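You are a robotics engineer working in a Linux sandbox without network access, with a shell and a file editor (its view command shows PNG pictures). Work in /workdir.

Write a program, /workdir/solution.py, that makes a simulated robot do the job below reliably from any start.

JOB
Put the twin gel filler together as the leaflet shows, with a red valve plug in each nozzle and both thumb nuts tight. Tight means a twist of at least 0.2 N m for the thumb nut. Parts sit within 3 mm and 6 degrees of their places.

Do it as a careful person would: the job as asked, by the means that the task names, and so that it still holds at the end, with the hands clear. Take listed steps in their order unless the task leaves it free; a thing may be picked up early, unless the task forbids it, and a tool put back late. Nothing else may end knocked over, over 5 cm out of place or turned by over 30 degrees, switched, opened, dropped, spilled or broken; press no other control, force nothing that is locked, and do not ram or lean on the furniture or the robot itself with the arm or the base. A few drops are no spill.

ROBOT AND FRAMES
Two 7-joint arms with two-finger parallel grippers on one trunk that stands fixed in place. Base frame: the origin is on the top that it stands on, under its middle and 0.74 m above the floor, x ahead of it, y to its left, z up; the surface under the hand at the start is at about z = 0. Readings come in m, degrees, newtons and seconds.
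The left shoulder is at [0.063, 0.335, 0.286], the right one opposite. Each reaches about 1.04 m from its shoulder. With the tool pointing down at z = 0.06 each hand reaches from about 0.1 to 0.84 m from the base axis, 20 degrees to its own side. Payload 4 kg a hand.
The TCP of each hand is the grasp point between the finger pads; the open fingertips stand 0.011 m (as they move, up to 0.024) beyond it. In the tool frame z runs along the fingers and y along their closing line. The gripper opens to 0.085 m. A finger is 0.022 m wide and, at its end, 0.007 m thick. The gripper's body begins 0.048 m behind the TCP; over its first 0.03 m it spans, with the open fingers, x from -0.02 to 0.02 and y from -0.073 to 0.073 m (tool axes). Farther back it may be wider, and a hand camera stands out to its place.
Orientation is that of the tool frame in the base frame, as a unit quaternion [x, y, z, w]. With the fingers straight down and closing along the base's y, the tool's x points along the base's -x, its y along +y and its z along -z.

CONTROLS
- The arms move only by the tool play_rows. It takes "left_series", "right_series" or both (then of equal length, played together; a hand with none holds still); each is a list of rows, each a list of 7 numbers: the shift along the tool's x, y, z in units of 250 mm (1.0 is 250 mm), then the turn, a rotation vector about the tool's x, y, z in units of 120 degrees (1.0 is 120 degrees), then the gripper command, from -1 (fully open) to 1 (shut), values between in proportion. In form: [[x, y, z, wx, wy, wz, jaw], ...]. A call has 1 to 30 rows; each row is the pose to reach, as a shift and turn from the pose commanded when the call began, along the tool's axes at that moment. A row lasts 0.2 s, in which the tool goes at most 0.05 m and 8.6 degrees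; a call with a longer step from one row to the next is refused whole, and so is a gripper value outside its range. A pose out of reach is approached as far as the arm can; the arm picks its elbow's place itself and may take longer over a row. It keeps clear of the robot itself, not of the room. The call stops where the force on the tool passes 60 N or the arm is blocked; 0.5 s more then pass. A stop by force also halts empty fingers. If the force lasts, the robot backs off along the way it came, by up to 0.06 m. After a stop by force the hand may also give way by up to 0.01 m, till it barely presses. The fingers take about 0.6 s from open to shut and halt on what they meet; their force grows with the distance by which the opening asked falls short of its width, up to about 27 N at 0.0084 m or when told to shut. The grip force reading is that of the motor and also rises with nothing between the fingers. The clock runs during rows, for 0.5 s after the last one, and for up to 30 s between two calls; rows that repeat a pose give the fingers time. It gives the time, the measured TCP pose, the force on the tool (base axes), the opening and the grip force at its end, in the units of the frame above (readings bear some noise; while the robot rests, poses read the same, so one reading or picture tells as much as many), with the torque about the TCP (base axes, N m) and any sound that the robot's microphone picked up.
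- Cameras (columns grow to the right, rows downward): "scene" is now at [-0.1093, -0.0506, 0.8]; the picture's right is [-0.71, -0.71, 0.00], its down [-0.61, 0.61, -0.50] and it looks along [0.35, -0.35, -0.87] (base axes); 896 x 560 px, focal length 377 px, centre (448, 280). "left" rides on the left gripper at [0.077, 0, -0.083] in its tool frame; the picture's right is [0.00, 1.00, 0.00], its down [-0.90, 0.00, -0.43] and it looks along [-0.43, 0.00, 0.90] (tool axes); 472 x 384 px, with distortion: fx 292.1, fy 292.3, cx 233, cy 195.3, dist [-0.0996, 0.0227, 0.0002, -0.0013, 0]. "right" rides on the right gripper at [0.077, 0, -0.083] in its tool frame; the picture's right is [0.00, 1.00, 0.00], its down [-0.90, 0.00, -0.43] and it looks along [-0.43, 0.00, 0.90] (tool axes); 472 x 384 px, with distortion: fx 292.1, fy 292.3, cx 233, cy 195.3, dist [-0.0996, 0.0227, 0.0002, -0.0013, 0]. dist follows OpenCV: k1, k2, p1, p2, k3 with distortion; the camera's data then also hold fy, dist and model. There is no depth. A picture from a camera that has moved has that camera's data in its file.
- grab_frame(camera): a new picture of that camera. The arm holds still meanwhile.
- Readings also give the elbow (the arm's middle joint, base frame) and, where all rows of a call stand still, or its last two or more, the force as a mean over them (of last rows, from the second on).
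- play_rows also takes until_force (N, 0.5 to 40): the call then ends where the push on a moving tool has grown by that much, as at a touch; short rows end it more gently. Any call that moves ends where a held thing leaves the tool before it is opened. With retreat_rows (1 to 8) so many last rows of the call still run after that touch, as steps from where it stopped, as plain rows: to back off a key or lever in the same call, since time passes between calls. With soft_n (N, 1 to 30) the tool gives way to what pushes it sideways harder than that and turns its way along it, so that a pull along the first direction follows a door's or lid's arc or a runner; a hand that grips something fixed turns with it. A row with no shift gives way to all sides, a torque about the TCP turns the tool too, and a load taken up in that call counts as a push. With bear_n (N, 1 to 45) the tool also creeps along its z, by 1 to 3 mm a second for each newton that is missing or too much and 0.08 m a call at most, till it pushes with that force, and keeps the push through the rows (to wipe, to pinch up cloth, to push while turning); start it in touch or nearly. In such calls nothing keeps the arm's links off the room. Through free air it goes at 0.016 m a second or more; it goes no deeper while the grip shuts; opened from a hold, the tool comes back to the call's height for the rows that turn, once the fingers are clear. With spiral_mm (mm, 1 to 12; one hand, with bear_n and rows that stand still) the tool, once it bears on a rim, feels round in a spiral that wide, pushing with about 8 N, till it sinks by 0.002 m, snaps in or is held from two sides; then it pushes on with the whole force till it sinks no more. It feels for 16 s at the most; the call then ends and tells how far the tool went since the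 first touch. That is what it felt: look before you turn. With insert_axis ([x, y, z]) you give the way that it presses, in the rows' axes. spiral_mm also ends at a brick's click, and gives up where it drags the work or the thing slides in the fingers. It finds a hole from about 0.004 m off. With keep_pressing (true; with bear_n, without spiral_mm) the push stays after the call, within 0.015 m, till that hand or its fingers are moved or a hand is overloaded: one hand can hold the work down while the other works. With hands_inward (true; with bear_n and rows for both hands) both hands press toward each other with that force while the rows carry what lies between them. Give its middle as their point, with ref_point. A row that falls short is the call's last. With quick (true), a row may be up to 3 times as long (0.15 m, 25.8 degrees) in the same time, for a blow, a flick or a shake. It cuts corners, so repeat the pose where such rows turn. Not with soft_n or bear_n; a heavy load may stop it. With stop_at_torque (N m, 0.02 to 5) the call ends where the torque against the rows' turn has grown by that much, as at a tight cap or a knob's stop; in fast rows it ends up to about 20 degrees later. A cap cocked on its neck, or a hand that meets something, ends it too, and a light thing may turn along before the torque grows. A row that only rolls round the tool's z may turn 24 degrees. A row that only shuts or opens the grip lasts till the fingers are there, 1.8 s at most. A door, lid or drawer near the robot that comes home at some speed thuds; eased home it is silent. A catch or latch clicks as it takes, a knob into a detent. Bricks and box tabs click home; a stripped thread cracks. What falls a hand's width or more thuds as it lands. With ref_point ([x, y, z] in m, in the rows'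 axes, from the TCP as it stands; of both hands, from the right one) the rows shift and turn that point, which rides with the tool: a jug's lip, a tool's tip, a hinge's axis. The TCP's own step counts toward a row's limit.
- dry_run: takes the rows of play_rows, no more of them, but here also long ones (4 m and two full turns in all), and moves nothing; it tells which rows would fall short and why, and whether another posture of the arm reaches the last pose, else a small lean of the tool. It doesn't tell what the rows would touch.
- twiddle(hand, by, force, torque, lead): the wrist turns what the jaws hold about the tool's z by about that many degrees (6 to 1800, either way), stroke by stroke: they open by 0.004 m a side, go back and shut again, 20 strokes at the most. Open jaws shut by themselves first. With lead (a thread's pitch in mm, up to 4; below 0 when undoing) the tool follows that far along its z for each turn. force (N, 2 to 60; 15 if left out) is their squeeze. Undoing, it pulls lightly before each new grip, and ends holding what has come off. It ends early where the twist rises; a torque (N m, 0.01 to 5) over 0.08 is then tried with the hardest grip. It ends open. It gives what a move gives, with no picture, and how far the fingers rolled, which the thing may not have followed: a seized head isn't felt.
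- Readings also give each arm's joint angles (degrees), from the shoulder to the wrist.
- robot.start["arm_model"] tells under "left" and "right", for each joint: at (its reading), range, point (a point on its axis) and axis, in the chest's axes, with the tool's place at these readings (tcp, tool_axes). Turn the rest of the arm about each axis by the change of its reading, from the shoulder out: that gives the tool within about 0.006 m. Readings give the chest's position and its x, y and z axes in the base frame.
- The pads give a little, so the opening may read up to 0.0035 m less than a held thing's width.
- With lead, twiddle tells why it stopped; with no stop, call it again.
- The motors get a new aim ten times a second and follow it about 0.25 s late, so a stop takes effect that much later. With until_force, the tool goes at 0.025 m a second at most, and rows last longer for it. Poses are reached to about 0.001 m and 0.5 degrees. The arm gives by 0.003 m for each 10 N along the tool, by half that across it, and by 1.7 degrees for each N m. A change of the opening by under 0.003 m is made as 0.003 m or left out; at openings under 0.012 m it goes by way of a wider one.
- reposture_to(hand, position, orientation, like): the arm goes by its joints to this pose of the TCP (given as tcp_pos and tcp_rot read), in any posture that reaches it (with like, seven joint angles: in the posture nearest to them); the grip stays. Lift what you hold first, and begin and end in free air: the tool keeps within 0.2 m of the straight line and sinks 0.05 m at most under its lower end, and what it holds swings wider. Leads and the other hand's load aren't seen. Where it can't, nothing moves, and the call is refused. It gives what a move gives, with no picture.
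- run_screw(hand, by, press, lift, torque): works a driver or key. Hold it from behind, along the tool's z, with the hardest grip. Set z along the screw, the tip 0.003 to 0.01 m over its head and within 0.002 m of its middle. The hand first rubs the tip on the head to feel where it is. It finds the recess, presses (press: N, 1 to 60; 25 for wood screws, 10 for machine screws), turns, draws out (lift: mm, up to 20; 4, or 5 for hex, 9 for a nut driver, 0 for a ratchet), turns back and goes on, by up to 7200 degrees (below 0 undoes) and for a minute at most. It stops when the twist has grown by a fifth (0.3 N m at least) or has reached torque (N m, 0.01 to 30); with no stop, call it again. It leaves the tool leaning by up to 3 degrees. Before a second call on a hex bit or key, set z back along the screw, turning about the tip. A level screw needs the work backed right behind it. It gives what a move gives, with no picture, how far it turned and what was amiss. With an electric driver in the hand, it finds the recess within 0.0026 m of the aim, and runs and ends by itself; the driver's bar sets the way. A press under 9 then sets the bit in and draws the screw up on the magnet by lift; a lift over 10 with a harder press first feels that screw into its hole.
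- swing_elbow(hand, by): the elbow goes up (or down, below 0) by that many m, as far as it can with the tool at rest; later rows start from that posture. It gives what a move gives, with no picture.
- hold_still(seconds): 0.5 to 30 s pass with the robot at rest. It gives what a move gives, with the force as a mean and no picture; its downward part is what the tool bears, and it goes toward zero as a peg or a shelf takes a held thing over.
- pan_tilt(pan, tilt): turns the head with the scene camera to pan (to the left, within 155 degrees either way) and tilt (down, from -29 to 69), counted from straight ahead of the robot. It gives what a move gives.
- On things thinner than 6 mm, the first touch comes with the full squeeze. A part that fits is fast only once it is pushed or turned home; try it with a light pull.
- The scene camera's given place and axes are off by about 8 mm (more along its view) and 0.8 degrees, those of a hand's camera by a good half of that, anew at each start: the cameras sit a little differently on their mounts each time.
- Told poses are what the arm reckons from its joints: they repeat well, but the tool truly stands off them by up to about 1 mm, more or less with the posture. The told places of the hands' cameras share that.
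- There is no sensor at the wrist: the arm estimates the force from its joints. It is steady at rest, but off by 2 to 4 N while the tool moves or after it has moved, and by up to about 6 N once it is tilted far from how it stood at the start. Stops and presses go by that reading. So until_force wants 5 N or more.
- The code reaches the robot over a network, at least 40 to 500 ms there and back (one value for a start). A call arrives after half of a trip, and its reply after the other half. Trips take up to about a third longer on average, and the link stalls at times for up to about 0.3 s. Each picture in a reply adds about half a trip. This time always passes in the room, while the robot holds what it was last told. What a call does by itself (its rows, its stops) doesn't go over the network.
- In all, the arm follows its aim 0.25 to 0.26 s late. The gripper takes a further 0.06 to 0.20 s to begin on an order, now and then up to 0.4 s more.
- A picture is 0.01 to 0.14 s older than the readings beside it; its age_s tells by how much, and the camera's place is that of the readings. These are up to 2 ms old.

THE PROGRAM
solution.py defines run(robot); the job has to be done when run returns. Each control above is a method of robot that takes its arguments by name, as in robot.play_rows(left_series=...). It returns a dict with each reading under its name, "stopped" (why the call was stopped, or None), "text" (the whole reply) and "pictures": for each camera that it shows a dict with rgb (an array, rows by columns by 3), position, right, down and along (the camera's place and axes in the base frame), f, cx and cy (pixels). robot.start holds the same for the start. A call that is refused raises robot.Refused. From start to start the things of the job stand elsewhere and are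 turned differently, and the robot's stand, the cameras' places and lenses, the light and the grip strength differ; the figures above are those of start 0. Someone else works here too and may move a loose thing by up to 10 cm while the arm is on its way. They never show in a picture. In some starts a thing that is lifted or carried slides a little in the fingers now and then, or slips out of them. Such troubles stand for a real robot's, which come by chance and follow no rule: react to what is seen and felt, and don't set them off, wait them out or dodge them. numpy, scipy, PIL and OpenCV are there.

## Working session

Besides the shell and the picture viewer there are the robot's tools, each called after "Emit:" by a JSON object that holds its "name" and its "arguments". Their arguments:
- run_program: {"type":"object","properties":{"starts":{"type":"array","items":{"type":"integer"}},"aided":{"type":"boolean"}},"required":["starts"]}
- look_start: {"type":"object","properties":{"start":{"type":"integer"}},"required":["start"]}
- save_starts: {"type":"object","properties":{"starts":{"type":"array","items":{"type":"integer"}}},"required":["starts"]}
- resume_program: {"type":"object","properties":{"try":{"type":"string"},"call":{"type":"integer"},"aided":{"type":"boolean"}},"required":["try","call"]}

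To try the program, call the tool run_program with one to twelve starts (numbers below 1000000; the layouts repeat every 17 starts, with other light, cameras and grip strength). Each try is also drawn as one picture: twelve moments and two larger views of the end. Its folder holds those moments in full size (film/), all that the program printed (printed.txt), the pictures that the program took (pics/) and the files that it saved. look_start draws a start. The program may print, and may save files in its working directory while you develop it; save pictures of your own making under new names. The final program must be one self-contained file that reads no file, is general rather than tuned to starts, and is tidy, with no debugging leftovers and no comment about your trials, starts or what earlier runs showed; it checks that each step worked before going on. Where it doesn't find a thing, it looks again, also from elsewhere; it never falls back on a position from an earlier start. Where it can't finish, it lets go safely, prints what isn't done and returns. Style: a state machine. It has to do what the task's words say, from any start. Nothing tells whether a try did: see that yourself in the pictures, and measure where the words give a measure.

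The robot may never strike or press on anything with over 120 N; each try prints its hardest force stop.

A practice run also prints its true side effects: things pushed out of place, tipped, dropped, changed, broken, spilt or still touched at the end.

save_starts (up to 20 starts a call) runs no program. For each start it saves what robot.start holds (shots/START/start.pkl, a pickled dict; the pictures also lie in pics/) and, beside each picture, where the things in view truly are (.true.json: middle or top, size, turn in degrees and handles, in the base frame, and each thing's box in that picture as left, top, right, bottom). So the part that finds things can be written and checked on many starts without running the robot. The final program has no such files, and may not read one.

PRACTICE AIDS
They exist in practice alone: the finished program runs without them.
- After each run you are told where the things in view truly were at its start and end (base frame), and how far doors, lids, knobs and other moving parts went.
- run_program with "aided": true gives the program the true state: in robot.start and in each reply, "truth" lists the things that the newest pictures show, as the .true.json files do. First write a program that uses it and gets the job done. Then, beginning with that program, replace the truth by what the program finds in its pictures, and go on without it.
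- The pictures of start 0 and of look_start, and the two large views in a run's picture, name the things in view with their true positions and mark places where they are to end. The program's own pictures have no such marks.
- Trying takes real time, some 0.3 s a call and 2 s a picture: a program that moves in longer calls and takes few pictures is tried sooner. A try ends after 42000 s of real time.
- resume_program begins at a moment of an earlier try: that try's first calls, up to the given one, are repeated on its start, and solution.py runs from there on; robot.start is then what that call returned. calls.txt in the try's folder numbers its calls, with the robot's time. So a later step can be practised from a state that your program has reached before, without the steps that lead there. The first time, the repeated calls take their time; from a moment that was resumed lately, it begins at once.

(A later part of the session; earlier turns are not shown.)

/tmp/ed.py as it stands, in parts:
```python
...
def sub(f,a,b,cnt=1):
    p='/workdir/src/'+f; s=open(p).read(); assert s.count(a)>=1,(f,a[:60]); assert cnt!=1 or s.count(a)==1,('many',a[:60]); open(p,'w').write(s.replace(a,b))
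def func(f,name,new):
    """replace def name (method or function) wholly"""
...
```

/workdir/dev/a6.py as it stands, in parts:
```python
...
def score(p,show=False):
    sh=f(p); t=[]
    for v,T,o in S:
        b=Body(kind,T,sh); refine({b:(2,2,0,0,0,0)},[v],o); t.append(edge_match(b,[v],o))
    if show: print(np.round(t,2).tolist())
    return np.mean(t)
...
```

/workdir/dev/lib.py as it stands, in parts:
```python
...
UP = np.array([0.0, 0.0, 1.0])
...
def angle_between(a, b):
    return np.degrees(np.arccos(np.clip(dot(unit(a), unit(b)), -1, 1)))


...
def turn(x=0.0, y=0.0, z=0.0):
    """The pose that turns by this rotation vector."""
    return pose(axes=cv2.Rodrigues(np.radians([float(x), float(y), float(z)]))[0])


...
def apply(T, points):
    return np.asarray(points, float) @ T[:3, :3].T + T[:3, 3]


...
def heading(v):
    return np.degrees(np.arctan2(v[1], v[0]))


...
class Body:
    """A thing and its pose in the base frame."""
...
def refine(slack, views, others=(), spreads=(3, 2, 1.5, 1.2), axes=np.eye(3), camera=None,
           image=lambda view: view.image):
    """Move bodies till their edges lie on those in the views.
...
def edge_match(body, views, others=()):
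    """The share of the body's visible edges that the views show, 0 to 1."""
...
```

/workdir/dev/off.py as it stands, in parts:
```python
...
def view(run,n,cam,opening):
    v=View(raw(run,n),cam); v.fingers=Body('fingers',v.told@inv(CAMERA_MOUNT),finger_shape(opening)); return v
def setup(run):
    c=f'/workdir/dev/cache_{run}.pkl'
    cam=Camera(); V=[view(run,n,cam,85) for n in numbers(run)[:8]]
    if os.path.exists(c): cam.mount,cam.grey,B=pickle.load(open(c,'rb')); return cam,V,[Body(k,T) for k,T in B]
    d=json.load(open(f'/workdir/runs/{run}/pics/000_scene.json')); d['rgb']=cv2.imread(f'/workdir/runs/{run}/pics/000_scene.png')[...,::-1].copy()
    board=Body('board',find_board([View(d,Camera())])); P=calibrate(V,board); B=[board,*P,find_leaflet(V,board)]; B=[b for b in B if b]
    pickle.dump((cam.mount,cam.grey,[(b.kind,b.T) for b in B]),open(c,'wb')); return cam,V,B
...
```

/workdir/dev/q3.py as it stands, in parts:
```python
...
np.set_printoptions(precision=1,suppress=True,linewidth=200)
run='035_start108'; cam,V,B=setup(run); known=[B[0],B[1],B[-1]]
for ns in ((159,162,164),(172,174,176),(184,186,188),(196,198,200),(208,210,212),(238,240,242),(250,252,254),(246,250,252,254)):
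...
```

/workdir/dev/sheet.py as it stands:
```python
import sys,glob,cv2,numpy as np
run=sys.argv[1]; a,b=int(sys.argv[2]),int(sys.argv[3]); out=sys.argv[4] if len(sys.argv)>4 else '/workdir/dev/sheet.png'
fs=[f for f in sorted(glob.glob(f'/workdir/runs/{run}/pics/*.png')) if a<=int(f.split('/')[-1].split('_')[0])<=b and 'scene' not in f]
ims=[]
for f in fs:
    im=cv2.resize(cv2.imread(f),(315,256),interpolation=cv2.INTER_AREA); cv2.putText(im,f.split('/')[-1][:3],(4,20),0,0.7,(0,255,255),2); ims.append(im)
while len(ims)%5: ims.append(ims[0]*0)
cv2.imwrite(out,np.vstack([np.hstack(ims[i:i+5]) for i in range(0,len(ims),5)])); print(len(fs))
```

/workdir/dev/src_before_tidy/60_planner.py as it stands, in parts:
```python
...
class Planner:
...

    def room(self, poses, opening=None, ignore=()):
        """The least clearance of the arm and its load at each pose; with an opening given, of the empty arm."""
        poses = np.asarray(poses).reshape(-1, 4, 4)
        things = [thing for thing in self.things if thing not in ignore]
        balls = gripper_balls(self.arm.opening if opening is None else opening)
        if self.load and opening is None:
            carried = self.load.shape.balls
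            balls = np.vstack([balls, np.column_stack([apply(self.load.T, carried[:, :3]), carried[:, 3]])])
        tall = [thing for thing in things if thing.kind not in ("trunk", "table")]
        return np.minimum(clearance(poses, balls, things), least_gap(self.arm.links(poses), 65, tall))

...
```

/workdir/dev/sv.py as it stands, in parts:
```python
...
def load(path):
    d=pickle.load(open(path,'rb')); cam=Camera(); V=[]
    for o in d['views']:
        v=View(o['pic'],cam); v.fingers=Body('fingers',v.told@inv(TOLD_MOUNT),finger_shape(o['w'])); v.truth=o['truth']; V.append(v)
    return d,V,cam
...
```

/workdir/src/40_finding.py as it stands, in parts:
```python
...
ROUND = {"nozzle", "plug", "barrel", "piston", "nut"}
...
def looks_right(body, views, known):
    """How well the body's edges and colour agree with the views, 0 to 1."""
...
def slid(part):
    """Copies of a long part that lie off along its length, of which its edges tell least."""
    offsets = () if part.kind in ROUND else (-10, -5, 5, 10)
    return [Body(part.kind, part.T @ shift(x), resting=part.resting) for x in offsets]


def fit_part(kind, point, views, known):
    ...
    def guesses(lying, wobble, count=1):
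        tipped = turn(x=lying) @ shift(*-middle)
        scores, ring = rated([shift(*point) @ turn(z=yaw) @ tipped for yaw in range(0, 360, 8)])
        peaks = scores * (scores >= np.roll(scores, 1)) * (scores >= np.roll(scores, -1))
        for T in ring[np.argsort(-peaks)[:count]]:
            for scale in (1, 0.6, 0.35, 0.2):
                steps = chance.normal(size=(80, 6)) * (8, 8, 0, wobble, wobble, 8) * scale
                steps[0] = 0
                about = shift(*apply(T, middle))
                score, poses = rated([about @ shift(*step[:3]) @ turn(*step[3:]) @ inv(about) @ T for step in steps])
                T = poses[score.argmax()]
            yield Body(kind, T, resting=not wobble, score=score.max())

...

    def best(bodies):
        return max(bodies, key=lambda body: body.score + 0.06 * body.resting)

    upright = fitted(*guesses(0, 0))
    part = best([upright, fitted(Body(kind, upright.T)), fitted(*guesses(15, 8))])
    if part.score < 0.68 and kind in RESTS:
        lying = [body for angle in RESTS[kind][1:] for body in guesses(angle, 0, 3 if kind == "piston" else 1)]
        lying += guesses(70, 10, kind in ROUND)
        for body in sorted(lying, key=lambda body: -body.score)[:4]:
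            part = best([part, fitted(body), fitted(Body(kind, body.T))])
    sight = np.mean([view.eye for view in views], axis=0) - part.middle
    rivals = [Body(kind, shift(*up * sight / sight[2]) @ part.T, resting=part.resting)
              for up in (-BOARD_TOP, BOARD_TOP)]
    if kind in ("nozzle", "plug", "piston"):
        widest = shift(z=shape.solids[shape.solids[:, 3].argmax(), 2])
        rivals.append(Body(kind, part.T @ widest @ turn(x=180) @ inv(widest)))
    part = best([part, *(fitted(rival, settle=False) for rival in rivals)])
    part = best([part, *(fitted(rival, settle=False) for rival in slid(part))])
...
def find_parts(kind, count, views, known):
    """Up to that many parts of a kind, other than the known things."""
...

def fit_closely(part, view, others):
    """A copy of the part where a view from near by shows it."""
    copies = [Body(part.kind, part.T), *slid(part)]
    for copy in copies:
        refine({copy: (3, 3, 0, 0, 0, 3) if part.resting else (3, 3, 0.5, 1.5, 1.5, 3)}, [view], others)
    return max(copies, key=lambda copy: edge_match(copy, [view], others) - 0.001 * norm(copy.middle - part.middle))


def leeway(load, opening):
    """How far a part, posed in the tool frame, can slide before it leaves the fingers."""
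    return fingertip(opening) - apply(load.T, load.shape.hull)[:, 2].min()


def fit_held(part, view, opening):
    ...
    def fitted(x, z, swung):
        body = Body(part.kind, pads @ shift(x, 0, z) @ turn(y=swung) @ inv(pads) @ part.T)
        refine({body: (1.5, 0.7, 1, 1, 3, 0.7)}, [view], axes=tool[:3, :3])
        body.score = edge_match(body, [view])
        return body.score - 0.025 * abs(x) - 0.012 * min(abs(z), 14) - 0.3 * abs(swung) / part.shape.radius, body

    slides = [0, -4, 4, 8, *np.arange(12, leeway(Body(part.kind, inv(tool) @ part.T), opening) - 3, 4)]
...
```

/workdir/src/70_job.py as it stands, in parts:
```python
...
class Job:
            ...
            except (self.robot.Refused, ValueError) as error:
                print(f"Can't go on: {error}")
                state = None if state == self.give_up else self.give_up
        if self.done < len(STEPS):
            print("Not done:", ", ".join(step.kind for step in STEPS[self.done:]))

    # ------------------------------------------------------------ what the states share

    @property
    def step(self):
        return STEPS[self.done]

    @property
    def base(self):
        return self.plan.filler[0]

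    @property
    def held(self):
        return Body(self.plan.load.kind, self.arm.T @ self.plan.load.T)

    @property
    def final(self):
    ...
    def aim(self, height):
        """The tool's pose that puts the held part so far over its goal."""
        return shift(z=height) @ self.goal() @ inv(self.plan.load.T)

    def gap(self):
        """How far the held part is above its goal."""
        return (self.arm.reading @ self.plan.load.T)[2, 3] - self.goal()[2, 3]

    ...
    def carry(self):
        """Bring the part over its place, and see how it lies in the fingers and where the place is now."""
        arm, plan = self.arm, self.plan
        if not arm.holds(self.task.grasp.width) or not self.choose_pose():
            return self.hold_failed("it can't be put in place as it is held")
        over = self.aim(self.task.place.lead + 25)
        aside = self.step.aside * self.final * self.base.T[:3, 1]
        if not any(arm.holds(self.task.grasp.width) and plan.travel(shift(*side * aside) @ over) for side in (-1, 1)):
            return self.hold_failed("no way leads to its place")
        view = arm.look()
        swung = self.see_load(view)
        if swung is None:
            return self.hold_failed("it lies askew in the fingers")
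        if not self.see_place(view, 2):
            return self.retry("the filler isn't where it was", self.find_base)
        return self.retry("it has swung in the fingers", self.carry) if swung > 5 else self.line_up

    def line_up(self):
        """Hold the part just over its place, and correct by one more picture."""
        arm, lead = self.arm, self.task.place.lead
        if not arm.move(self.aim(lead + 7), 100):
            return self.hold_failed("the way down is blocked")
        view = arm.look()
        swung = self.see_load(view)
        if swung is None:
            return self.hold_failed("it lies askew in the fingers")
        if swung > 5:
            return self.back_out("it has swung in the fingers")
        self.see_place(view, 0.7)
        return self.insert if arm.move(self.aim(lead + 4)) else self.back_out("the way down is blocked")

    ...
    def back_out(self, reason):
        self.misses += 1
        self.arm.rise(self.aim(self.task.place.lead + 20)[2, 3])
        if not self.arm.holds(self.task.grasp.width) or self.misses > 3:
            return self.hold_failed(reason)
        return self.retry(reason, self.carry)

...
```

View /workdir/dev/s1.png

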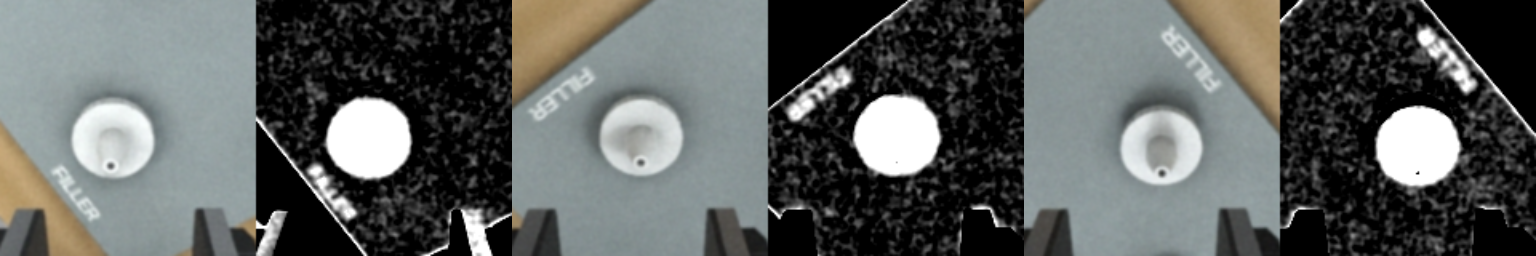

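```bash
cd /workdir/dev && python3 - <<'E'
from ed import *
sub('40_finding.py','''        lying += guesses(70, 10, kind in ROUND)
        for body in sorted(lying, key=lambda body: -body.score)[:4]:
''','''        for body in [*lying, *guesses(70, 10, kind in ROUND)]:
''')
sub('40_finding.py','''            yield Body(kind, T, resting=not wobble, score=score.max())''','''            yield Body(kind, T, resting=not wobble)''')
func('40_finding.py','fit_closely','''
def fit_closely(part, view, others):
    """A copy of the part where a view from near by shows it. A flat view tells little about how far off it is."""
    sight = part.middle - view.eye
    unsure = 0 if part.resting else 1
    shifts = (0.4, 3, 0.7) if angle_between(sight, -UP) > 55 else (3, 3, 0.5 * unsure)
    copies = [Body(part.kind, part.T), *slid(part)]
    for copy in copies:
        refine({copy: (*shifts, 1.5 * unsure, 1.5 * unsure, 3)}, [view], others, axes=turn(z=heading(sight))[:3, :3])
    return max(copies, key=lambda copy: edge_match(copy, [view], others) - 0.001 * norm(copy.middle - part.middle))
''')
sub('40_finding.py','''        return body.score - 0.025 * abs(x) - 0.012 * min(abs(z), 14) - 0.3 * abs(swung) / part.shape.radius, body
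''','''        unlikely = 0.025 * abs(x) + 0.012 * min(abs(z), 14) + 0.3 * abs(swung) / min(part.shape.radius, 60)
        return body.score - unlikely, body
''')
sub('60_planner.py','''            carried = self.load.shape.balls
            balls = np.vstack([balls, np.column_stack([apply(self.load.T, carried[:, :3]), carried[:, 3]])])
''','''            carried = self.load.shape.balls
            carried = np.column_stack([apply(self.load.T, carried[:, :3]), carried[:, 3]])
            balls = np.vstack([balls, carried, carried + (0, 0, self.sag, 0)])
''')
sub('60_planner.py','''    def room(self, poses''','''    @property
    def sag(self):
        """How much more room a tall load needs under it, since it may slide in the fingers."""
        return max(leeway(self.load, self.arm.opening) - 22, 0)

    def room(self, poses''')
sub('70_job.py','''self.aim(self.task.place.lead + 25)
        aside''','''self.aim(self.task.place.lead + 25 + plan.sag)
        aside''')
sub('70_job.py','''        if swung > 5:
            return self.back_out("it has swung in the fingers")
        self.see_place''','''        if self.gap() < lead:             # it has slid down into its place; lifting it could pull a barrel off
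            return self.insert
        if swung > 5:
            return self.back_out("it has swung in the fingers")
        self.see_place''')
E
cd .. && python3 build.py h_spy && cd dev && python3 q3.py && cat > q5.py <<'E'
from off import *
np.set_printoptions(precision=1,suppress=True,linewidth=200)
run='035_start108'; cam,V,B=setup(run); known=[B[0],B[1],B[-1]]
p=find_parts('nozzle',1,[view(run,n,cam,40) for n in (159,162,164)],known)[0]
for hover in (155,167,180,192,204,216):
    v=view(run,hover,cam,58); s=fit_closely(p,v,known)
    print(hover,round(angle_between(p.middle-v.eye,-UP)),s.middle-p.middle,round(looks_right(s,[v],known),2),round(edge_match(s,[v],known),2))
E
python3 q5.py
```

```text
(159, 162, 164) [419.8 -50.3  28.2] 180 True 0.78 [array([424., -42.,  39.]), array([497.,  30., 138.])]
(172, 174, 176) [419.9 -50.   28.2] 180 True 0.8 [array([429., -48.,  39.]), array([422.,  90.,  12.])]
(184, 186, 188) [420.1 -50.3  28.2] 180 True 0.79 [array([428., -45.,  39.]), array([501.,  22., 132.])]
(196, 198, 200) [419.9 -50.2  28.2] 180 True 0.77 [array([423., -41.,  39.]), array([491.,  37., 138.])]
(208, 210, 212) [420.  -50.3  28.2] 180 True 0.81 [array([429., -50.,  39.]), array([435.,  75.,  15.])]
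(238, 240, 242) [ 606.2 -283.1   28.2] 180 True 0.79 [array([ 613., -274.,   39.]), array([ 682., -169.,  117.])]
(250, 252, 254) [ 606.2 -283.    28.2] 180 True 0.75 [array([ 615., -287.,   39.]), array([ 673., -163.,   12.])]
(246, 250, 252, 254) [ 606.2 -283.1   28.2] 180 True 0.68 [array([ 604., -290.,   36.]), array([ 606., -283.,   18.])]
155 80 [-0.1 -0.2  1.5] 0.41 0.64
167 64 [-0.2  0.2  1.1] 0.63 0.82
180 81 [-0.2 -0.2  1.6] 0.46 0.68
192 79 [0.  0.2 1.4] 0.61 0.78
204 80 [-0.2 -0.3  1.4] 0.4 0.65
216 61 [0.3 0.3 1.3] 0.5 0.74
```

```bash
cd /workdir; cd dev; (timeout 500 python3 plantest.py 0 | tail -8) 2>&1
```

```text
3 nozzle(tilt 0) lean 20 w 42 sc 104  0s | plug(tilt 0) lean 5 w 16 sc 106  0s | barrel(tilt 0) lean 5 w 40 sc 120  1s
7 nozzle(tilt 0) lean 5 w 42 sc 115  2s | nozzle(tilt 0) lean 25 w 42 sc 102  0s | plug(tilt 0) lean 5 w 16 sc 105  0s | piston(tilt 100) lean 95 w 8 sc 89 RELAY tilt 90 2s | piston(tilt 90) lean 40 w 8 sc 99 RELAY tilt 0 7s
10 nozzle(tilt 0) lean 20 w 42 sc 103  1s | plug(tilt 0) lean 15 w 16 sc 115 RELAY tilt 0 2s | plug(tilt 0) lean 5 w 16 sc 110  0s | barrel(tilt 0) lean 20 w 40 sc 113  1s | piston(tilt 0) lean 25 w 8 sc 92  0s | nut(tilt 18) lean 50 w 25.5 sc 89 RELAY tilt 0 2s | nut(tilt 0) lean 10 w 25.5 sc 109 RELAY tilt 0 4s
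0 plug(tilt 0) lean 5 w 16 sc 113  0s | barrel(tilt 0) lean 0 w 40 sc 122  6s | piston(tilt 0) lean 15 w 8 sc 99  1s
12 plug(tilt 0) lean 5 w 16 sc 101  0s | piston(tilt 100) lean 55 w 8 sc 86 RELAY tilt 0 1s | nut(tilt 0) lean 25 w 25.5 sc 101 RELAY tilt 0 3s
1 nozzle(tilt 0) lean 5 w 42 sc 115  2s | nozzle(tilt 0) lean 10 w 42 sc 111  1s
6 nozzle(tilt 0) lean 0 w 42 sc 118  5s | barrel(tilt 0) lean 5 w 40 sc 120  3s | barrel(tilt 0) lean 5 w 40 sc 120  1s | piston(tilt 0) lean 25 w 8 sc 95  0s | bar(tilt 1) lean 10 w 22 sc 116  0s
16 nozzle(tilt 0) lean 15 w 42 sc 108  1s | piston(tilt 0) lean 10 w 8 sc 102  1s
```

Emit:
{"name": "run_program", "arguments": {"starts": [105,110,111,112,113,114,115,116,117,118,119,120], "aided": true}}

```text
start 105: the program ran to its end; ended at 1796 s after 1055 calls; force stops 0; side effects: none; picture: runs/036_start105/film.png
truly, at the start (base frame, m): drip pan middle [0.591, -0.611, 0.016], turned 177.0 degrees; nozzle plate middle [0.644, -0.481, 0.022], turned 135.0 degrees; nozzle middle [0.162, -0.061, 0.021], turned -137.0 degrees; valve plug middle [0.559, -0.188, 0.018], turned -161.0 degrees; barrel middle [0.354, -0.198, 0.036], turned 135.0 degrees; piston middle [0.403, -0.382, 0.055], turned -70.0 degrees; nozzle middle [0.22, -0.267, 0.021], turned 135.0 degrees; valve plug middle [0.145, -0.117, 0.01], turned 169.0 degrees; barrel middle [0.272, -0.207, 0.036], turned 104.0 degrees; piston middle [0.199, 0.008, 0.047], turned -33.0 degrees; clamp plate middle [0.702, -0.422, 0.022], turned 135.0 degrees; push bar middle [0.477, -0.112, 0.015], turned 154.0 degrees; thumb nut middle [0.207, -0.099, 0.014], turned -22.0 degrees; thumb nut middle [0.32, 0.069, 0.01], turned 93.0 degrees;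 leaflet middle [0.257, -0.597, 0.133], turned 132.0 degrees; filler base middle [0.463, -0.314, 0.092], turned 135.0 degrees
truly, at the end (base frame, m): drip pan middle [0.464, -0.313, 0.028], turned 136.0 degrees; nozzle plate middle [0.463, -0.314, 0.084], turned 136.0 degrees; nozzle middle [0.44, -0.292, 0.082], turned 144.0 degrees; valve plug middle [0.486, -0.337, 0.101], turned -155.0 degrees; piston middle [0.44, -0.292, 0.15], turned 50.0 degrees; piston middle [0.486, -0.337, 0.15], turned -42.0 degrees; clamp plate middle [0.463, -0.314, 0.156], turned 136.0 degrees; push bar middle [0.463, -0.314, 0.193], turned 135.0 degrees; thumb nut middle [0.521, -0.37, 0.166], turned -10.0 degrees; thumb nut middle [0.407, -0.257, 0.166], turned 5.0 degrees; filler base middle [0.464, -0.314, 0.092], turned 136.0 degrees; filler board middle [0.495, -0.283, 0.018], turned 135.0 degrees; leaflet middle [0.257, -0.597, 0.133], turned 132.0 degrees
pan: it lies on a rail
pan: it stopped 2 mm short
pan: it lies on a rail
pan: in place
nozzle plate: it slipped out of the fingers
nozzle plate: in place
nozzle: the grasp missed
nozzle: in place
nozzle: the grasp missed
nozzle: the grasp missed
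nozzle: the hand didn't get to it
nozzle: laid on its side for a better grasp
nozzle: in place
plug: in place
plug: in place
barrel: in place
barrel: in place
piston: in place
piston: it slipped out of the fingers
piston: no grasp reaches it
piston: pushed aside
piston: none was found
piston: none was found
piston: none was found
piston: none was found
piston: none was found
piston: none was found
piston: no way leads to its place
piston: put down to be taken anew
piston: in place
clamp plate: in place
nut: in place
nut: in place
bar: it stopped 11 mm short
bar: in place
The filler is put together.

start 110: the program ran to its end; ended at 970 s after 599 calls; force stops 0; side effects: none; picture: runs/036_start110/film.png
truly, at the start (base frame, m): drip pan middle [0.562, -0.59, 0.014], turned -34.0 degrees; nozzle plate middle [0.679, -0.516, 0.022], turned 135.0 degrees; nozzle middle [0.219, -0.068, 0.021], turned -62.0 degrees; valve plug middle [0.599, -0.237, 0.018], turned -17.0 degrees; barrel middle [0.389, -0.233, 0.036], turned 135.0 degrees; piston middle [0.357, -0.417, 0.047], turned 44.0 degrees; nozzle middle [0.326, 0.018, 0.021], turned 85.0 degrees; valve plug middle [0.233, -0.29, 0.01], turned 171.0 degrees; barrel middle [0.166, -0.139, 0.028], turned 169.0 degrees; piston middle [0.231, 0.011, 0.011], turned -133.0 degrees; clamp plate middle [0.738, -0.457, 0.022], turned 135.0 degrees; push bar middle [0.52, -0.099, 0.015], turned 108.0 degrees; thumb nut middle [0.444, -0.046, 0.014], turned 9.0 degrees; thumb nut middle [0.354, -0.157, 0.014], turned 125.0 degrees; leaflet middle [0.307, -0.586, 0.133], turned 131.0 degrees; filler base middle [0.499, -0.35, 0.092], turned 135.0 degrees
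truly, at the end (base frame, m): drip pan middle [0.499, -0.349, 0.028], turned -46.0 degrees; nozzle plate middle [0.499, -0.35, 0.084], turned 135.0 degrees; nozzle middle [0.476, -0.327, 0.082], turned -97.0 degrees; valve plug middle [0.522, -0.373, 0.101], turned -12.0 degrees; barrel middle [0.521, -0.373, 0.124], turned 123.0 degrees; piston middle [0.521, -0.373, 0.15], turned 50.0 degrees; nozzle middle [0.521, -0.373, 0.082], turned 102.0 degrees; piston middle [0.476, -0.327, 0.15], turned 64.0 degrees; clamp plate middle [0.499, -0.35, 0.156], turned 135.0 degrees; push bar middle [0.499, -0.35, 0.193], turned -45.0 degrees; thumb nut middle [0.556, -0.406, 0.166], turned 41.0 degrees; thumb nut middle [0.442, -0.293, 0.166], turned 17.0 degrees; filler base middle [0.499, -0.349, 0.092], turned 135.0 degrees; filler board middle [0.531, -0.318, 0.018], turned 135.0 degrees; leaflet middle [0.307, -0.586, 0.133], turned 131.0 degrees
pan: in place
nozzle plate: in place
nozzle: in place
nozzle: in place
plug: in place
plug: laid on its side for a better grasp
plug: set down for a better grasp
plug: in place
barrel: in place
barrel: in place
piston: in place
piston: set down for a better grasp
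piston: in place
clamp plate: in place
nut: in place
nut: in place
bar: in place
The filler is put together.

start 111: the program ran to its end; ended at 1503 s after 1070 calls; force stops 0; side effects: none; picture: runs/036_start111/film.png
truly, at the start (base frame, m): drip pan middle [0.649, -0.643, 0.016], turned -32.0 degrees; nozzle plate middle [0.679, -0.516, 0.022], turned 135.0 degrees; nozzle middle [0.156, -0.158, 0.021], turned -107.0 degrees; valve plug middle [0.554, -0.221, 0.018], turned 163.0 degrees; barrel middle [0.408, -0.397, 0.036], turned 168.0 degrees; piston middle [0.427, -0.516, 0.034], turned -71.0 degrees; nozzle middle [0.272, -0.236, 0.029], turned -9.0 degrees; valve plug middle [0.34, -0.271, 0.018], turned 56.0 degrees; barrel middle [0.464, -0.117, 0.036], turned 20.0 degrees; piston middle [0.425, -0.059, 0.055], turned 18.0 degrees; clamp plate middle [0.738, -0.457, 0.022], turned 135.0 degrees; push bar middle [0.624, -0.285, 0.015], turned 179.0 degrees; thumb nut middle [0.355, -0.133, 0.014], turned -97.0 degrees; thumb nut middle [0.203, -0.063, 0.006], turned 29.0 degrees; leaflet middle [0.328, -0.581, 0.133], turned 140.0 degrees; filler base middle [0.499, -0.35, 0.092], turned 135.0 degrees
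truly, at the end (base frame, m): drip pan middle [0.498, -0.349, 0.028], turned -45.0 degrees; nozzle plate middle [0.499, -0.349, 0.084], turned 135.0 degrees; nozzle middle [0.477, -0.327, 0.083], turned -162.0 degrees; valve plug middle [0.376, -0.219, 0.016], turned -160.0 degrees; barrel middle [0.408, -0.397, 0.036], turned 168.0 degrees; piston middle [0.427, -0.516, 0.034], turned -71.0 degrees; nozzle middle [0.522, -0.372, 0.083], turned 6.0 degrees; valve plug middle [0.523, -0.371, 0.101], turned 52.0 degrees; barrel middle [0.464, -0.117, 0.036], turned 20.0 degrees; piston middle [0.425, -0.059, 0.055], turned 18.0 degrees; clamp plate middle [0.738, -0.457, 0.022], turned 135.0 degrees; push bar middle [0.625, -0.285, 0.015], turned 179.0 degrees; thumb nut middle [0.355, -0.133, 0.014], turned -97.0 degrees; thumb nut middle [0.203, -0.063, 0.006], turned 29.0 degrees; filler base middle [0.499, -0.35, 0.092], turned 135.0 degrees; filler board middle [0.531, -0.318, 0.018], turned 135.0 degrees
pan: it stopped 5 mm short
pan: it lies on a rail
pan: it stopped 2 mm short
pan: in place
nozzle plate: in place
nozzle: in place
nozzle: in place
plug: the grasp missed
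plug: in place
plug: laid on its side for a better grasp
plug: laid on its side for a better grasp
plug: laid on its side for a better grasp
plug: laid on its side for a better grasp
plug: laid on its side for a better grasp
plug: laid on its side for a better grasp
plug: laid on its side for a better grasp
plug: laid on its side for a better grasp
plug: laid on its side for a better grasp
plug: laid on its side for a better grasp
plug: laid on its side for a better grasp
plug: laid on its side for a better grasp
plug: laid on its side for a better grasp
plug: laid on its side for a better grasp
plug: laid on its side for a better grasp
plug: laid on its side for a better grasp
plug: laid on its side for a better grasp
plug: laid on its side for a better grasp
plug: laid on its side for a better grasp
plug: laid on its side for a better grasp
plug: laid on its side for a better grasp
plug: laid on its side for a better grasp
plug: laid on its side for a better grasp
plug: laid on its side for a better grasp
plug: laid on its side for a better grasp
plug: laid on its side for a better grasp
plug: laid on its side for a better grasp
plug: laid on its side for a better grasp
plug: laid on its side for a better grasp
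plug: laid on its side for a better grasp
plug: laid on its side for a better grasp
plug: laid on its side for a better grasp
Not done: plug, barrel, barrel, piston, piston, clamp plate, nut, nut, bar

start 112: the program ran to its end; ended at 889 s after 577 calls; force stops 0; side effects: none; picture: runs/036_start112/film.png
truly, at the start (base frame, m): drip pan middle [0.692, 0.525, 0.015], turned -49.0 degrees; nozzle plate middle [0.658, 0.679, 0.022], turned -135.0 degrees; nozzle middle [0.242, 0.361, 0.029], turned 122.0 degrees; valve plug middle [0.468, 0.709, 0.018], turned 142.0 degrees; barrel middle [0.375, 0.389, 0.036], turned -135.0 degrees; piston middle [0.549, 0.344, 0.047], turned -164.0 degrees; nozzle middle [0.342, 0.192, 0.029], turned 133.0 degrees; valve plug middle [0.224, 0.469, 0.018], turned 110.0 degrees; barrel middle [0.195, 0.228, 0.028], turned 80.0 degrees; clamp plate middle [0.599, 0.737, 0.022], turned -135.0 degrees; push bar middle [0.365, 0.546, 0.015], turned -152.0 degrees; thumb nut middle [0.163, 0.301, 0.01], turned 61.0 degrees; thumb nut middle [0.261, 0.448, 0.014], turned 161.0 degrees; filler base middle [0.492, 0.498, 0.092], turned -135.0 degrees; filler board middle [0.46, 0.53, 0.018], turned -135.0 degrees; leaflet middle [0.699, 0.22, 0.133], turned -122.0 degrees
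truly, at the end (base frame, m): drip pan middle [0.492, 0.499, 0.028], turned -135.0 degrees; nozzle plate middle [0.491, 0.499, 0.084], turned -136.0 degrees; nozzle middle [0.467, 0.477, 0.082], turned 112.0 degrees; piston middle [0.515, 0.521, 0.15], turned -167.0 degrees; clamp plate middle [0.492, 0.499, 0.156], turned -136.0 degrees; push bar middle [0.491, 0.499, 0.193], turned -136.0 degrees; thumb nut middle [0.434, 0.443, 0.166], turned -25.0 degrees; thumb nut middle [0.548, 0.555, 0.166], turned -163.0 degrees; filler base middle [0.491, 0.499, 0.092], turned -136.0 degrees; filler board middle [0.46, 0.53, 0.018], turned -135.0 degrees; leaflet middle [0.699, 0.22, 0.133], turned -122.0 degrees
pan: in place
nozzle plate: in place
nozzle: in place
nozzle: in place
plug: in place
plug: set down for a better grasp
plug: in place
barrel: in place
barrel: in place
piston: in place
piston: in place
clamp plate: in place
nut: set down for a better grasp
nut: in place
nut: set down for a better grasp
nut: in place
bar: in place
The filler is put together.

start 113: the program ran to its end; ended at 830 s after 531 calls; force stops 0; side effects: none; picture: runs/036_start113/film.png
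truly, at the start (base frame, m): drip pan middle [0.604, -0.543, 0.016], turned -47.0 degrees; nozzle plate middle [0.679, -0.516, 0.022], turned 135.0 degrees; nozzle middle [0.188, -0.249, 0.021], turned -174.0 degrees; valve plug middle [0.501, -0.185, 0.018], turned 47.0 degrees; barrel middle [0.295, -0.353, 0.028], turned -3.0 degrees; piston middle [0.348, -0.401, 0.047], turned -78.0 degrees; nozzle middle [0.279, -0.237, 0.029], turned -9.0 degrees; valve plug middle [0.311, -0.089, 0.018], turned -58.0 degrees; barrel middle [0.371, -0.11, 0.036], turned 72.0 degrees; piston middle [0.125, -0.179, 0.047], turned -63.0 degrees; clamp plate middle [0.738, -0.457, 0.022], turned 135.0 degrees; push bar middle [0.632, -0.297, 0.015], turned 148.0 degrees; thumb nut middle [0.451, -0.114, 0.014], turned -101.0 degrees; thumb nut middle [0.187, -0.154, 0.014], turned -125.0 degrees; leaflet middle [0.267, -0.594, 0.133], turned 132.0 degrees; filler base middle [0.499, -0.35, 0.092], turned 135.0 degrees
truly, at the end (base frame, m): drip pan middle [0.499, -0.35, 0.028], turned -45.0 degrees; nozzle plate middle [0.499, -0.349, 0.084], turned 135.0 degrees; valve plug middle [0.522, -0.371, 0.101], turned 47.0 degrees; barrel middle [0.476, -0.327, 0.124], turned -11.0 degrees; piston middle [0.522, -0.372, 0.15], turned -83.0 degrees; nozzle middle [0.522, -0.372, 0.082], turned -43.0 degrees; valve plug middle [0.477, -0.327, 0.101], turned -57.0 degrees; barrel middle [0.521, -0.372, 0.124], turned 109.0 degrees; piston middle [0.476, -0.327, 0.15], turned -57.0 degrees; clamp plate middle [0.498, -0.349, 0.156], turned 135.0 degrees; push bar middle [0.499, -0.35, 0.193], turned 136.0 degrees; thumb nut middle [0.556, -0.406, 0.166], turned -67.0 degrees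; thumb nut middle [0.442, -0.293, 0.166], turned 109.0 degrees; filler base middle [0.499, -0.349, 0.092], turned 135.0 degrees; filler board middle [0.531, -0.318, 0.018], turned 135.0 degrees; leaflet middle [0.267, -0.594, 0.133], turned 132.0 degrees
pan: in place
nozzle plate: in place
nozzle: in place
nozzle: in place
plug: in place
plug: in place
barrel: in place
barrel: in place
piston: in place
piston: in place
clamp plate: in place
nut: in place
nut: set down for a better grasp
nut: in place
bar: in place
The filler is put together.

start 114: the program ran to its end; ended at 1015 s after 604 calls; force stops 0; side effects: none; picture: runs/036_start114/film.png
truly, at the start (base frame, m): drip pan middle [0.673, -0.655, 0.016], turned -17.0 degrees; nozzle plate middle [0.679, -0.516, 0.022], turned 135.0 degrees; nozzle middle [0.381, -0.202, 0.029], turned 133.0 degrees; valve plug middle [0.496, -0.073, 0.018], turned 46.0 degrees; barrel middle [0.337, -0.385, 0.028], turned -170.0 degrees; piston middle [0.405, -0.46, 0.047], turned -30.0 degrees; nozzle middle [0.233, -0.061, 0.021], turned 118.0 degrees; valve plug middle [0.184, -0.158, 0.018], turned 31.0 degrees; barrel middle [0.467, -0.129, 0.036], turned -80.0 degrees; piston middle [0.255, 0.042, 0.011], turned 76.0 degrees; clamp plate middle [0.738, -0.457, 0.022], turned 135.0 degrees; push bar middle [0.68, -0.29, 0.015], turned -48.0 degrees; thumb nut middle [0.239, -0.298, 0.006], turned 40.0 degrees; thumb nut middle [0.354, -0.056, 0.014], turned -142.0 degrees; leaflet middle [0.292, -0.605, 0.133], turned 126.0 degrees; filler base middle [0.499, -0.35, 0.092], turned 135.0 degrees
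truly, at the end (base frame, m): drip pan middle [0.499, -0.349, 0.028], turned -45.0 degrees; nozzle plate middle [0.499, -0.35, 0.084], turned 135.0 degrees; nozzle middle [0.477, -0.328, 0.082], turned 142.0 degrees; valve plug middle [0.523, -0.373, 0.101], turned 54.0 degrees; barrel middle [0.476, -0.328, 0.124], turned -168.0 degrees; piston middle [0.522, -0.373, 0.15], turned -37.0 degrees; nozzle middle [0.522, -0.372, 0.082], turned 133.0 degrees; barrel middle [0.522, -0.373, 0.124], turned -41.0 degrees; piston middle [0.476, -0.328, 0.15], turned -169.0 degrees; clamp plate middle [0.498, -0.35, 0.156], turned 135.0 degrees; push bar middle [0.499, -0.351, 0.193], turned -44.0 degrees; thumb nut middle [0.442, -0.293, 0.166], turned -76.0 degrees; thumb nut middle [0.555, -0.406, 0.166], turned -111.0 degrees; filler base middle [0.499, -0.349, 0.092], turned 135.0 degrees; filler board middle [0.53, -0.318, 0.018], turned 135.0 degrees; leaflet middle [0.292, -0.605, 0.133], turned 126.0 degrees
pan: it stopped 5 mm short
pan: in place
nozzle plate: in place
nozzle: in place
nozzle: in place
plug: in place
plug: it stopped 8 mm short
plug: set down for a better grasp
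plug: in place
barrel: in place
barrel: in place
piston: in place
piston: set down for a better grasp
piston: in place
clamp plate: in place
nut: in place
nut: set down for a better grasp
nut: in place
bar: in place
The filler is put together.

start 115: the program ran to its end; ended at 943 s after 614 calls; force stops 0; side effects: none; picture: runs/036_start115/film.png
truly, at the start (base frame, m): drip pan middle [0.651, -0.65, 0.016], turned 110.0 degrees; nozzle plate middle [0.679, -0.516, 0.022], turned 135.0 degrees; nozzle middle [0.18, -0.091, 0.021], turned -114.0 degrees; valve plug middle [0.495, -0.481, 0.018], turned 18.0 degrees; barrel middle [0.325, -0.303, 0.036], turned 95.0 degrees; piston middle [0.332, -0.457, 0.011], turned 171.0 degrees; nozzle middle [0.442, -0.059, 0.029], turned -80.0 degrees; valve plug middle [0.211, -0.238, 0.01], turned 36.0 degrees; barrel middle [0.182, -0.19, 0.036], turned -160.0 degrees; piston middle [0.342, 0.054, 0.047], turned 33.0 degrees; clamp plate middle [0.738, -0.457, 0.022], turned 135.0 degrees; push bar middle [0.629, -0.282, 0.015], turned -48.0 degrees; thumb nut middle [0.274, -0.003, 0.006], turned 56.0 degrees; thumb nut middle [0.223, -0.142, 0.014], turned -81.0 degrees; filler base middle [0.499, -0.35, 0.092], turned 135.0 degrees; leaflet middle [0.284, -0.622, 0.133], turned 131.0 degrees
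truly, at the end (base frame, m): drip pan middle [0.5, -0.35, 0.028], turned 135.0 degrees; nozzle plate middle [0.499, -0.35, 0.084], turned 135.0 degrees; barrel middle [0.522, -0.373, 0.124], turned 76.0 degrees; piston middle [0.476, -0.328, 0.15], turned 177.0 degrees; nozzle middle [0.477, -0.327, 0.082], turned -68.0 degrees; piston middle [0.522, -0.373, 0.15], turned 32.0 degrees; clamp plate middle [0.499, -0.35, 0.156], turned 135.0 degrees; push bar middle [0.499, -0.351, 0.193], turned -45.0 degrees; thumb nut middle [0.556, -0.406, 0.166], turned 85.0 degrees; thumb nut middle [0.442, -0.293, 0.166], turned 176.0 degrees; filler base middle [0.499, -0.35, 0.092], turned 135.0 degrees; filler board middle [0.531, -0.318, 0.018], turned 135.0 degrees; leaflet middle [0.284, -0.622, 0.133], turned 131.0 degrees
pan: in place
nozzle plate: in place
nozzle: in place
nozzle: none was found
nozzle: in place
plug: in place
plug: set down for a better grasp
plug: in place
barrel: in place
barrel: in place
piston: in place
piston: laid on its side for a better grasp
piston: set down for a better grasp
piston: in place
clamp plate: in place
nut: in place
nut: in place
bar: in place
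The filler is put together.

start 116: the program ran to its end; ended at 984 s after 574 calls; force stops 0; side effects: none; picture: runs/036_start116/film.png
truly, at the start (base frame, m): drip pan middle [0.619, -0.596, 0.016], turned -62.0 degrees; nozzle plate middle [0.679, -0.516, 0.022], turned 135.0 degrees; nozzle middle [0.334, 0.025, 0.021], turned -136.0 degrees; valve plug middle [0.489, -0.199, 0.018], turned 59.0 degrees; barrel middle [0.304, -0.351, 0.028], turned -44.0 degrees; piston middle [0.385, -0.441, 0.047], turned 32.0 degrees; nozzle middle [0.263, -0.024, 0.021], turned 146.0 degrees; valve plug middle [0.283, -0.226, 0.018], turned -1.0 degrees; barrel middle [0.145, -0.132, 0.028], turned -108.0 degrees; piston middle [0.21, -0.067, 0.047], turned 46.0 degrees; clamp plate middle [0.738, -0.457, 0.022], turned 135.0 degrees; push bar middle [0.626, -0.257, 0.015], turned -154.0 degrees; thumb nut middle [0.416, -0.115, 0.014], turned -150.0 degrees; thumb nut middle [0.277, -0.3, 0.011], turned -149.0 degrees; leaflet middle [0.313, -0.6, 0.133], turned 132.0 degrees; filler base middle [0.499, -0.35, 0.092], turned 135.0 degrees
truly, at the end (base frame, m): drip pan middle [0.5, -0.349, 0.028], turned -45.0 degrees; nozzle plate middle [0.5, -0.35, 0.084], turned 135.0 degrees; nozzle middle [0.477, -0.328, 0.082], turned -120.0 degrees; valve plug middle [0.523, -0.373, 0.101], turned 33.0 degrees; piston middle [0.477, -0.328, 0.15], turned 26.0 degrees; piston middle [0.523, -0.373, 0.15], turned 22.0 degrees; clamp plate middle [0.499, -0.35, 0.156], turned 135.0 degrees; push bar middle [0.501, -0.351, 0.193], turned 135.0 degrees; thumb nut middle [0.556, -0.406, 0.166], turned -137.0 degrees; thumb nut middle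 [0.443, -0.293, 0.166], turned 139.0 degrees; filler base middle [0.499, -0.349, 0.092], turned 135.0 degrees; filler board middle [0.531, -0.318, 0.018], turned 135.0 degrees; leaflet middle [0.313, -0.6, 0.133], turned 132.0 degrees
pan: in place
nozzle plate: in place
nozzle: in place
nozzle: in place
plug: in place
plug: in place
barrel: in place
barrel: in place
piston: in place
piston: in place
clamp plate: in place
nut: in place
nut: set down for a better grasp
nut: it stopped 12 mm short
nut: in place
bar: the grasp missed
bar: in place
The filler is put together.

start 117: the program ran to its end; ended at 817 s after 536 calls; force stops 0; side effects: none; picture: runs/036_start117/film.png
truly, at the start (base frame, m): drip pan middle [0.606, -0.587, 0.016], turned 135.0 degrees; nozzle plate middle [0.679, -0.516, 0.022], turned 135.0 degrees; nozzle middle [0.332, -0.167, 0.029], turned -170.0 degrees; valve plug middle [0.552, -0.144, 0.018], turned 164.0 degrees; barrel middle [0.288, -0.346, 0.028], turned 58.0 degrees; piston middle [0.358, -0.284, 0.055], turned -133.0 degrees; nozzle middle [0.393, -0.22, 0.029], turned -142.0 degrees; valve plug middle [0.255, -0.225, 0.018], turned 174.0 degrees; barrel middle [0.307, 0.033, 0.02], turned 45.0 degrees; piston middle [0.187, -0.166, 0.055], turned -112.0 degrees; clamp plate middle [0.738, -0.457, 0.022], turned 135.0 degrees; push bar middle [0.607, -0.25, 0.015], turned 14.0 degrees; thumb nut middle [0.443, -0.071, 0.014], turned -78.0 degrees; thumb nut middle [0.388, -0.032, 0.014], turned -158.0 degrees; leaflet middle [0.267, -0.535, 0.133], turned 135.0 degrees; filler base middle [0.499, -0.35, 0.092], turned 135.0 degrees
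truly, at the end (base frame, m): drip pan middle [0.498, -0.349, 0.028], turned 135.0 degrees; nozzle plate middle [0.5, -0.35, 0.084], turned 135.0 degrees; nozzle middle [0.477, -0.328, 0.082], turned -154.0 degrees; valve plug middle [0.523, -0.372, 0.101], turned -168.0 degrees; barrel middle [0.522, -0.372, 0.124], turned 57.0 degrees; piston middle [0.522, -0.373, 0.15], turned -137.0 degrees; nozzle middle [0.522, -0.372, 0.082], turned 158.0 degrees; barrel middle [0.477, -0.328, 0.124], turned 16.0 degrees; piston middle [0.477, -0.328, 0.15], turned -109.0 degrees; clamp plate middle [0.499, -0.35, 0.156], turned 135.0 degrees; push bar middle [0.499, -0.35, 0.193], turned -44.0 degrees; thumb nut middle [0.442, -0.293, 0.166], turned -169.0 degrees; thumb nut middle [0.556, -0.406, 0.166], turned -137.0 degrees; filler base middle [0.499, -0.349, 0.092], turned 135.0 degrees; filler board middle [0.531, -0.318, 0.018], turned 135.0 degrees; leaflet middle [0.267, -0.535, 0.133], turned 135.0 degrees
pan: it stopped 5 mm short
pan: in place
nozzle plate: it slipped out of the fingers
nozzle plate: in place
nozzle: in place
nozzle: in place
plug: in place
plug: in place
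barrel: in place
barrel: in place
piston: in place
piston: in place
clamp plate: in place
nut: in place
nut: in place
bar: in place
The filler is put together.

start 118: the program ran to its end; ended at 905 s after 546 calls; force stops 0; side effects: none; picture: runs/036_start118/film.png
truly, at the start (base frame, m): drip pan middle [0.657, -0.634, 0.016], turned -42.0 degrees; nozzle plate middle [0.679, -0.516, 0.022], turned 135.0 degrees; nozzle middle [0.255, -0.068, 0.021], turned 113.0 degrees; valve plug middle [0.475, -0.15, 0.018], turned 149.0 degrees; barrel middle [0.369, -0.367, 0.036], turned -23.0 degrees; piston middle [0.281, -0.343, 0.047], turned 59.0 degrees; nozzle middle [0.149, -0.149, 0.021], turned -83.0 degrees; valve plug middle [0.353, -0.003, 0.018], turned -109.0 degrees; barrel middle [0.33, -0.271, 0.036], turned 20.0 degrees; piston middle [0.411, -0.173, 0.055], turned 82.0 degrees; clamp plate middle [0.738, -0.457, 0.022], turned 135.0 degrees; push bar middle [0.545, -0.176, 0.015], turned 55.0 degrees; thumb nut middle [0.396, -0.041, 0.014], turned 11.0 degrees; thumb nut middle [0.306, -0.1, 0.014], turned -1.0 degrees; leaflet middle [0.304, -0.589, 0.133], turned 130.0 degrees; filler base middle [0.499, -0.35, 0.092], turned 135.0 degrees
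truly, at the end (base frame, m): drip pan middle [0.5, -0.349, 0.028], turned -45.0 degrees; nozzle plate middle [0.498, -0.35, 0.084], turned 135.0 degrees; valve plug middle [0.476, -0.328, 0.101], turned 154.0 degrees; piston middle [0.476, -0.328, 0.15], turned 56.0 degrees; nozzle middle [0.475, -0.328, 0.082], turned -121.0 degrees; valve plug middle [0.521, -0.372, 0.101], turned -158.0 degrees; barrel middle [0.521, -0.372, 0.124], turned 18.0 degrees; piston middle [0.521, -0.373, 0.15], turned 77.0 degrees; clamp plate middle [0.498, -0.35, 0.156], turned 135.0 degrees; push bar middle [0.499, -0.35, 0.193], turned -44.0 degrees; thumb nut middle [0.555, -0.406, 0.166], turned 17.0 degrees; thumb nut middle [0.442, -0.293, 0.166], turned -75.0 degrees; filler base middle [0.499, -0.35, 0.092], turned 135.0 degrees; filler board middle [0.53, -0.318, 0.018], turned 135.0 degrees; leaflet middle [0.304, -0.589, 0.133], turned 130.0 degrees
pan: it lies on a rail
pan: it stopped 4 mm short
pan: in place
nozzle plate: in place
nozzle: in place
nozzle: in place
plug: in place
plug: in place
barrel: in place
barrel: in place
piston: in place
piston: in place
clamp plate: in place
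nut: in place
nut: in place
bar: in place
The filler is put together.

start 119: the program ran to its end; ended at 951 s after 579 calls; force stops 0; side effects: none; picture: runs/036_start119/film.png
truly, at the start (base frame, m): drip pan middle [0.528, -0.55, 0.015], turned -45.0 degrees; nozzle plate middle [0.679, -0.516, 0.022], turned 135.0 degrees; nozzle middle [0.272, 0.008, 0.021], turned -81.0 degrees; valve plug middle [0.521, -0.181, 0.018], turned -66.0 degrees; barrel middle [0.43, -0.477, 0.028], turned -175.0 degrees; piston middle [0.347, -0.341, 0.055], turned -149.0 degrees; nozzle middle [0.32, -0.15, 0.029], turned 130.0 degrees; valve plug middle [0.233, -0.146, 0.018], turned -56.0 degrees; barrel middle [0.448, -0.119, 0.036], turned -4.0 degrees; piston middle [0.21, -0.217, 0.055], turned 29.0 degrees; clamp plate middle [0.738, -0.457, 0.022], turned 135.0 degrees; push bar middle [0.436, -0.029, 0.015], turned -45.0 degrees; thumb nut middle [0.4, -0.064, 0.014], turned -48.0 degrees; thumb nut middle [0.163, -0.101, 0.006], turned -61.0 degrees; leaflet middle [0.252, -0.57, 0.133], turned 146.0 degrees; filler base middle [0.499, -0.35, 0.092], turned 135.0 degrees
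truly, at the end (base frame, m): drip pan middle [0.499, -0.35, 0.028], turned -45.0 degrees; nozzle plate middle [0.498, -0.35, 0.084], turned 135.0 degrees; valve plug middle [0.522, -0.373, 0.101], turned -58.0 degrees; piston middle [0.522, -0.373, 0.15], turned -150.0 degrees; nozzle middle [0.476, -0.328, 0.082], turned 118.0 degrees; barrel middle [0.476, -0.328, 0.124], turned -44.0 degrees; piston middle [0.476, -0.328, 0.15], turned 28.0 degrees; clamp plate middle [0.498, -0.35, 0.156], turned 135.0 degrees; push bar middle [0.5, -0.35, 0.193], turned -45.0 degrees; thumb nut middle [0.555, -0.406, 0.166], turned -38.0 degrees; thumb nut middle [0.442, -0.293, 0.166], turned -111.0 degrees; filler base middle [0.499, -0.35, 0.092], turned 135.0 degrees; filler board middle [0.53, -0.318, 0.018], turned 135.0 degrees; leaflet middle [0.252, -0.57, 0.133], turned 146.0 degrees
pan: it slipped out of the fingers
pan: in place
nozzle plate: in place
nozzle: in place
nozzle: in place
plug: in place
plug: in place
barrel: in place
barrel: in place
piston: in place
piston: in place
clamp plate: in place
nut: in place
nut: in place
bar: in place
The filler is put together.

start 120: the program ran to its end; ended at 1020 s after 666 calls; force stops 0; side effects: none; picture: runs/036_start120/film.png
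truly, at the start (base frame, m): drip pan middle [0.595, -0.612, 0.016], turned 120.0 degrees; nozzle plate middle [0.679, -0.516, 0.022], turned 135.0 degrees; nozzle middle [0.284, -0.307, 0.021], turned 137.0 degrees; valve plug middle [0.467, -0.041, 0.018], turned 3.0 degrees; barrel middle [0.359, -0.418, 0.028], turned 1.0 degrees; piston middle [0.344, -0.339, 0.055], turned 47.0 degrees; nozzle middle [0.235, -0.146, 0.029], turned -114.0 degrees; valve plug middle [0.363, -0.006, 0.018], turned -7.0 degrees; barrel middle [0.313, -0.155, 0.036], turned -44.0 degrees; piston middle [0.205, -0.062, 0.047], turned 165.0 degrees; clamp plate middle [0.738, -0.457, 0.022], turned 135.0 degrees; push bar middle [0.53, -0.239, 0.015], turned 145.0 degrees; thumb nut middle [0.39, -0.22, 0.014], turned -53.0 degrees; thumb nut middle [0.301, 0.034, 0.006], turned -84.0 degrees; leaflet middle [0.291, -0.59, 0.133], turned 128.0 degrees; filler base middle [0.499, -0.35, 0.092], turned 135.0 degrees
truly, at the end (base frame, m): drip pan middle [0.499, -0.349, 0.028], turned 135.0 degrees; nozzle plate middle [0.499, -0.35, 0.084], turned 135.0 degrees; nozzle middle [0.521, -0.372, 0.082], turned 90.0 degrees; valve plug middle [0.477, -0.327, 0.101], turned 0.0 degrees; piston middle [0.476, -0.327, 0.15], turned 54.0 degrees; nozzle middle [0.477, -0.327, 0.082], turned -85.0 degrees; valve plug middle [0.522, -0.373, 0.101], turned -18.0 degrees; barrel middle [0.476, -0.327, 0.124], turned -54.0 degrees; piston middle [0.521, -0.372, 0.15], turned 166.0 degrees; clamp plate middle [0.498, -0.35, 0.156], turned 135.0 degrees; push bar middle [0.499, -0.35, 0.193], turned 134.0 degrees; thumb nut middle [0.555, -0.406, 0.166], turned -41.0 degrees; thumb nut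 middle [0.442, -0.293, 0.166], turned -85.0 degrees; filler base middle [0.499, -0.35, 0.092], turned 135.0 degrees; filler board middle [0.53, -0.318, 0.018], turned 135.0 degrees; leaflet middle [0.288, -0.591, 0.133], turned 129.0 degrees
pan: it stopped 5 mm short
pan: in place
nozzle plate: in place
nozzle: the grasp missed
nozzle: in place
nozzle: no grasp reaches it
nozzle: pushed aside
nozzle: it isn't where it was
nozzle: laid on its side for a better grasp
nozzle: set down for a better grasp
nozzle: in place
plug: in place
plug: in place
barrel: in place
barrel: in place
piston: in place
piston: in place
clamp plate: in place
nut: it slipped out of the fingers
nut: in place
nut: set down for a better grasp
nut: in place
bar: it slipped out of the fingers
bar: in place
The filler is put together.
```

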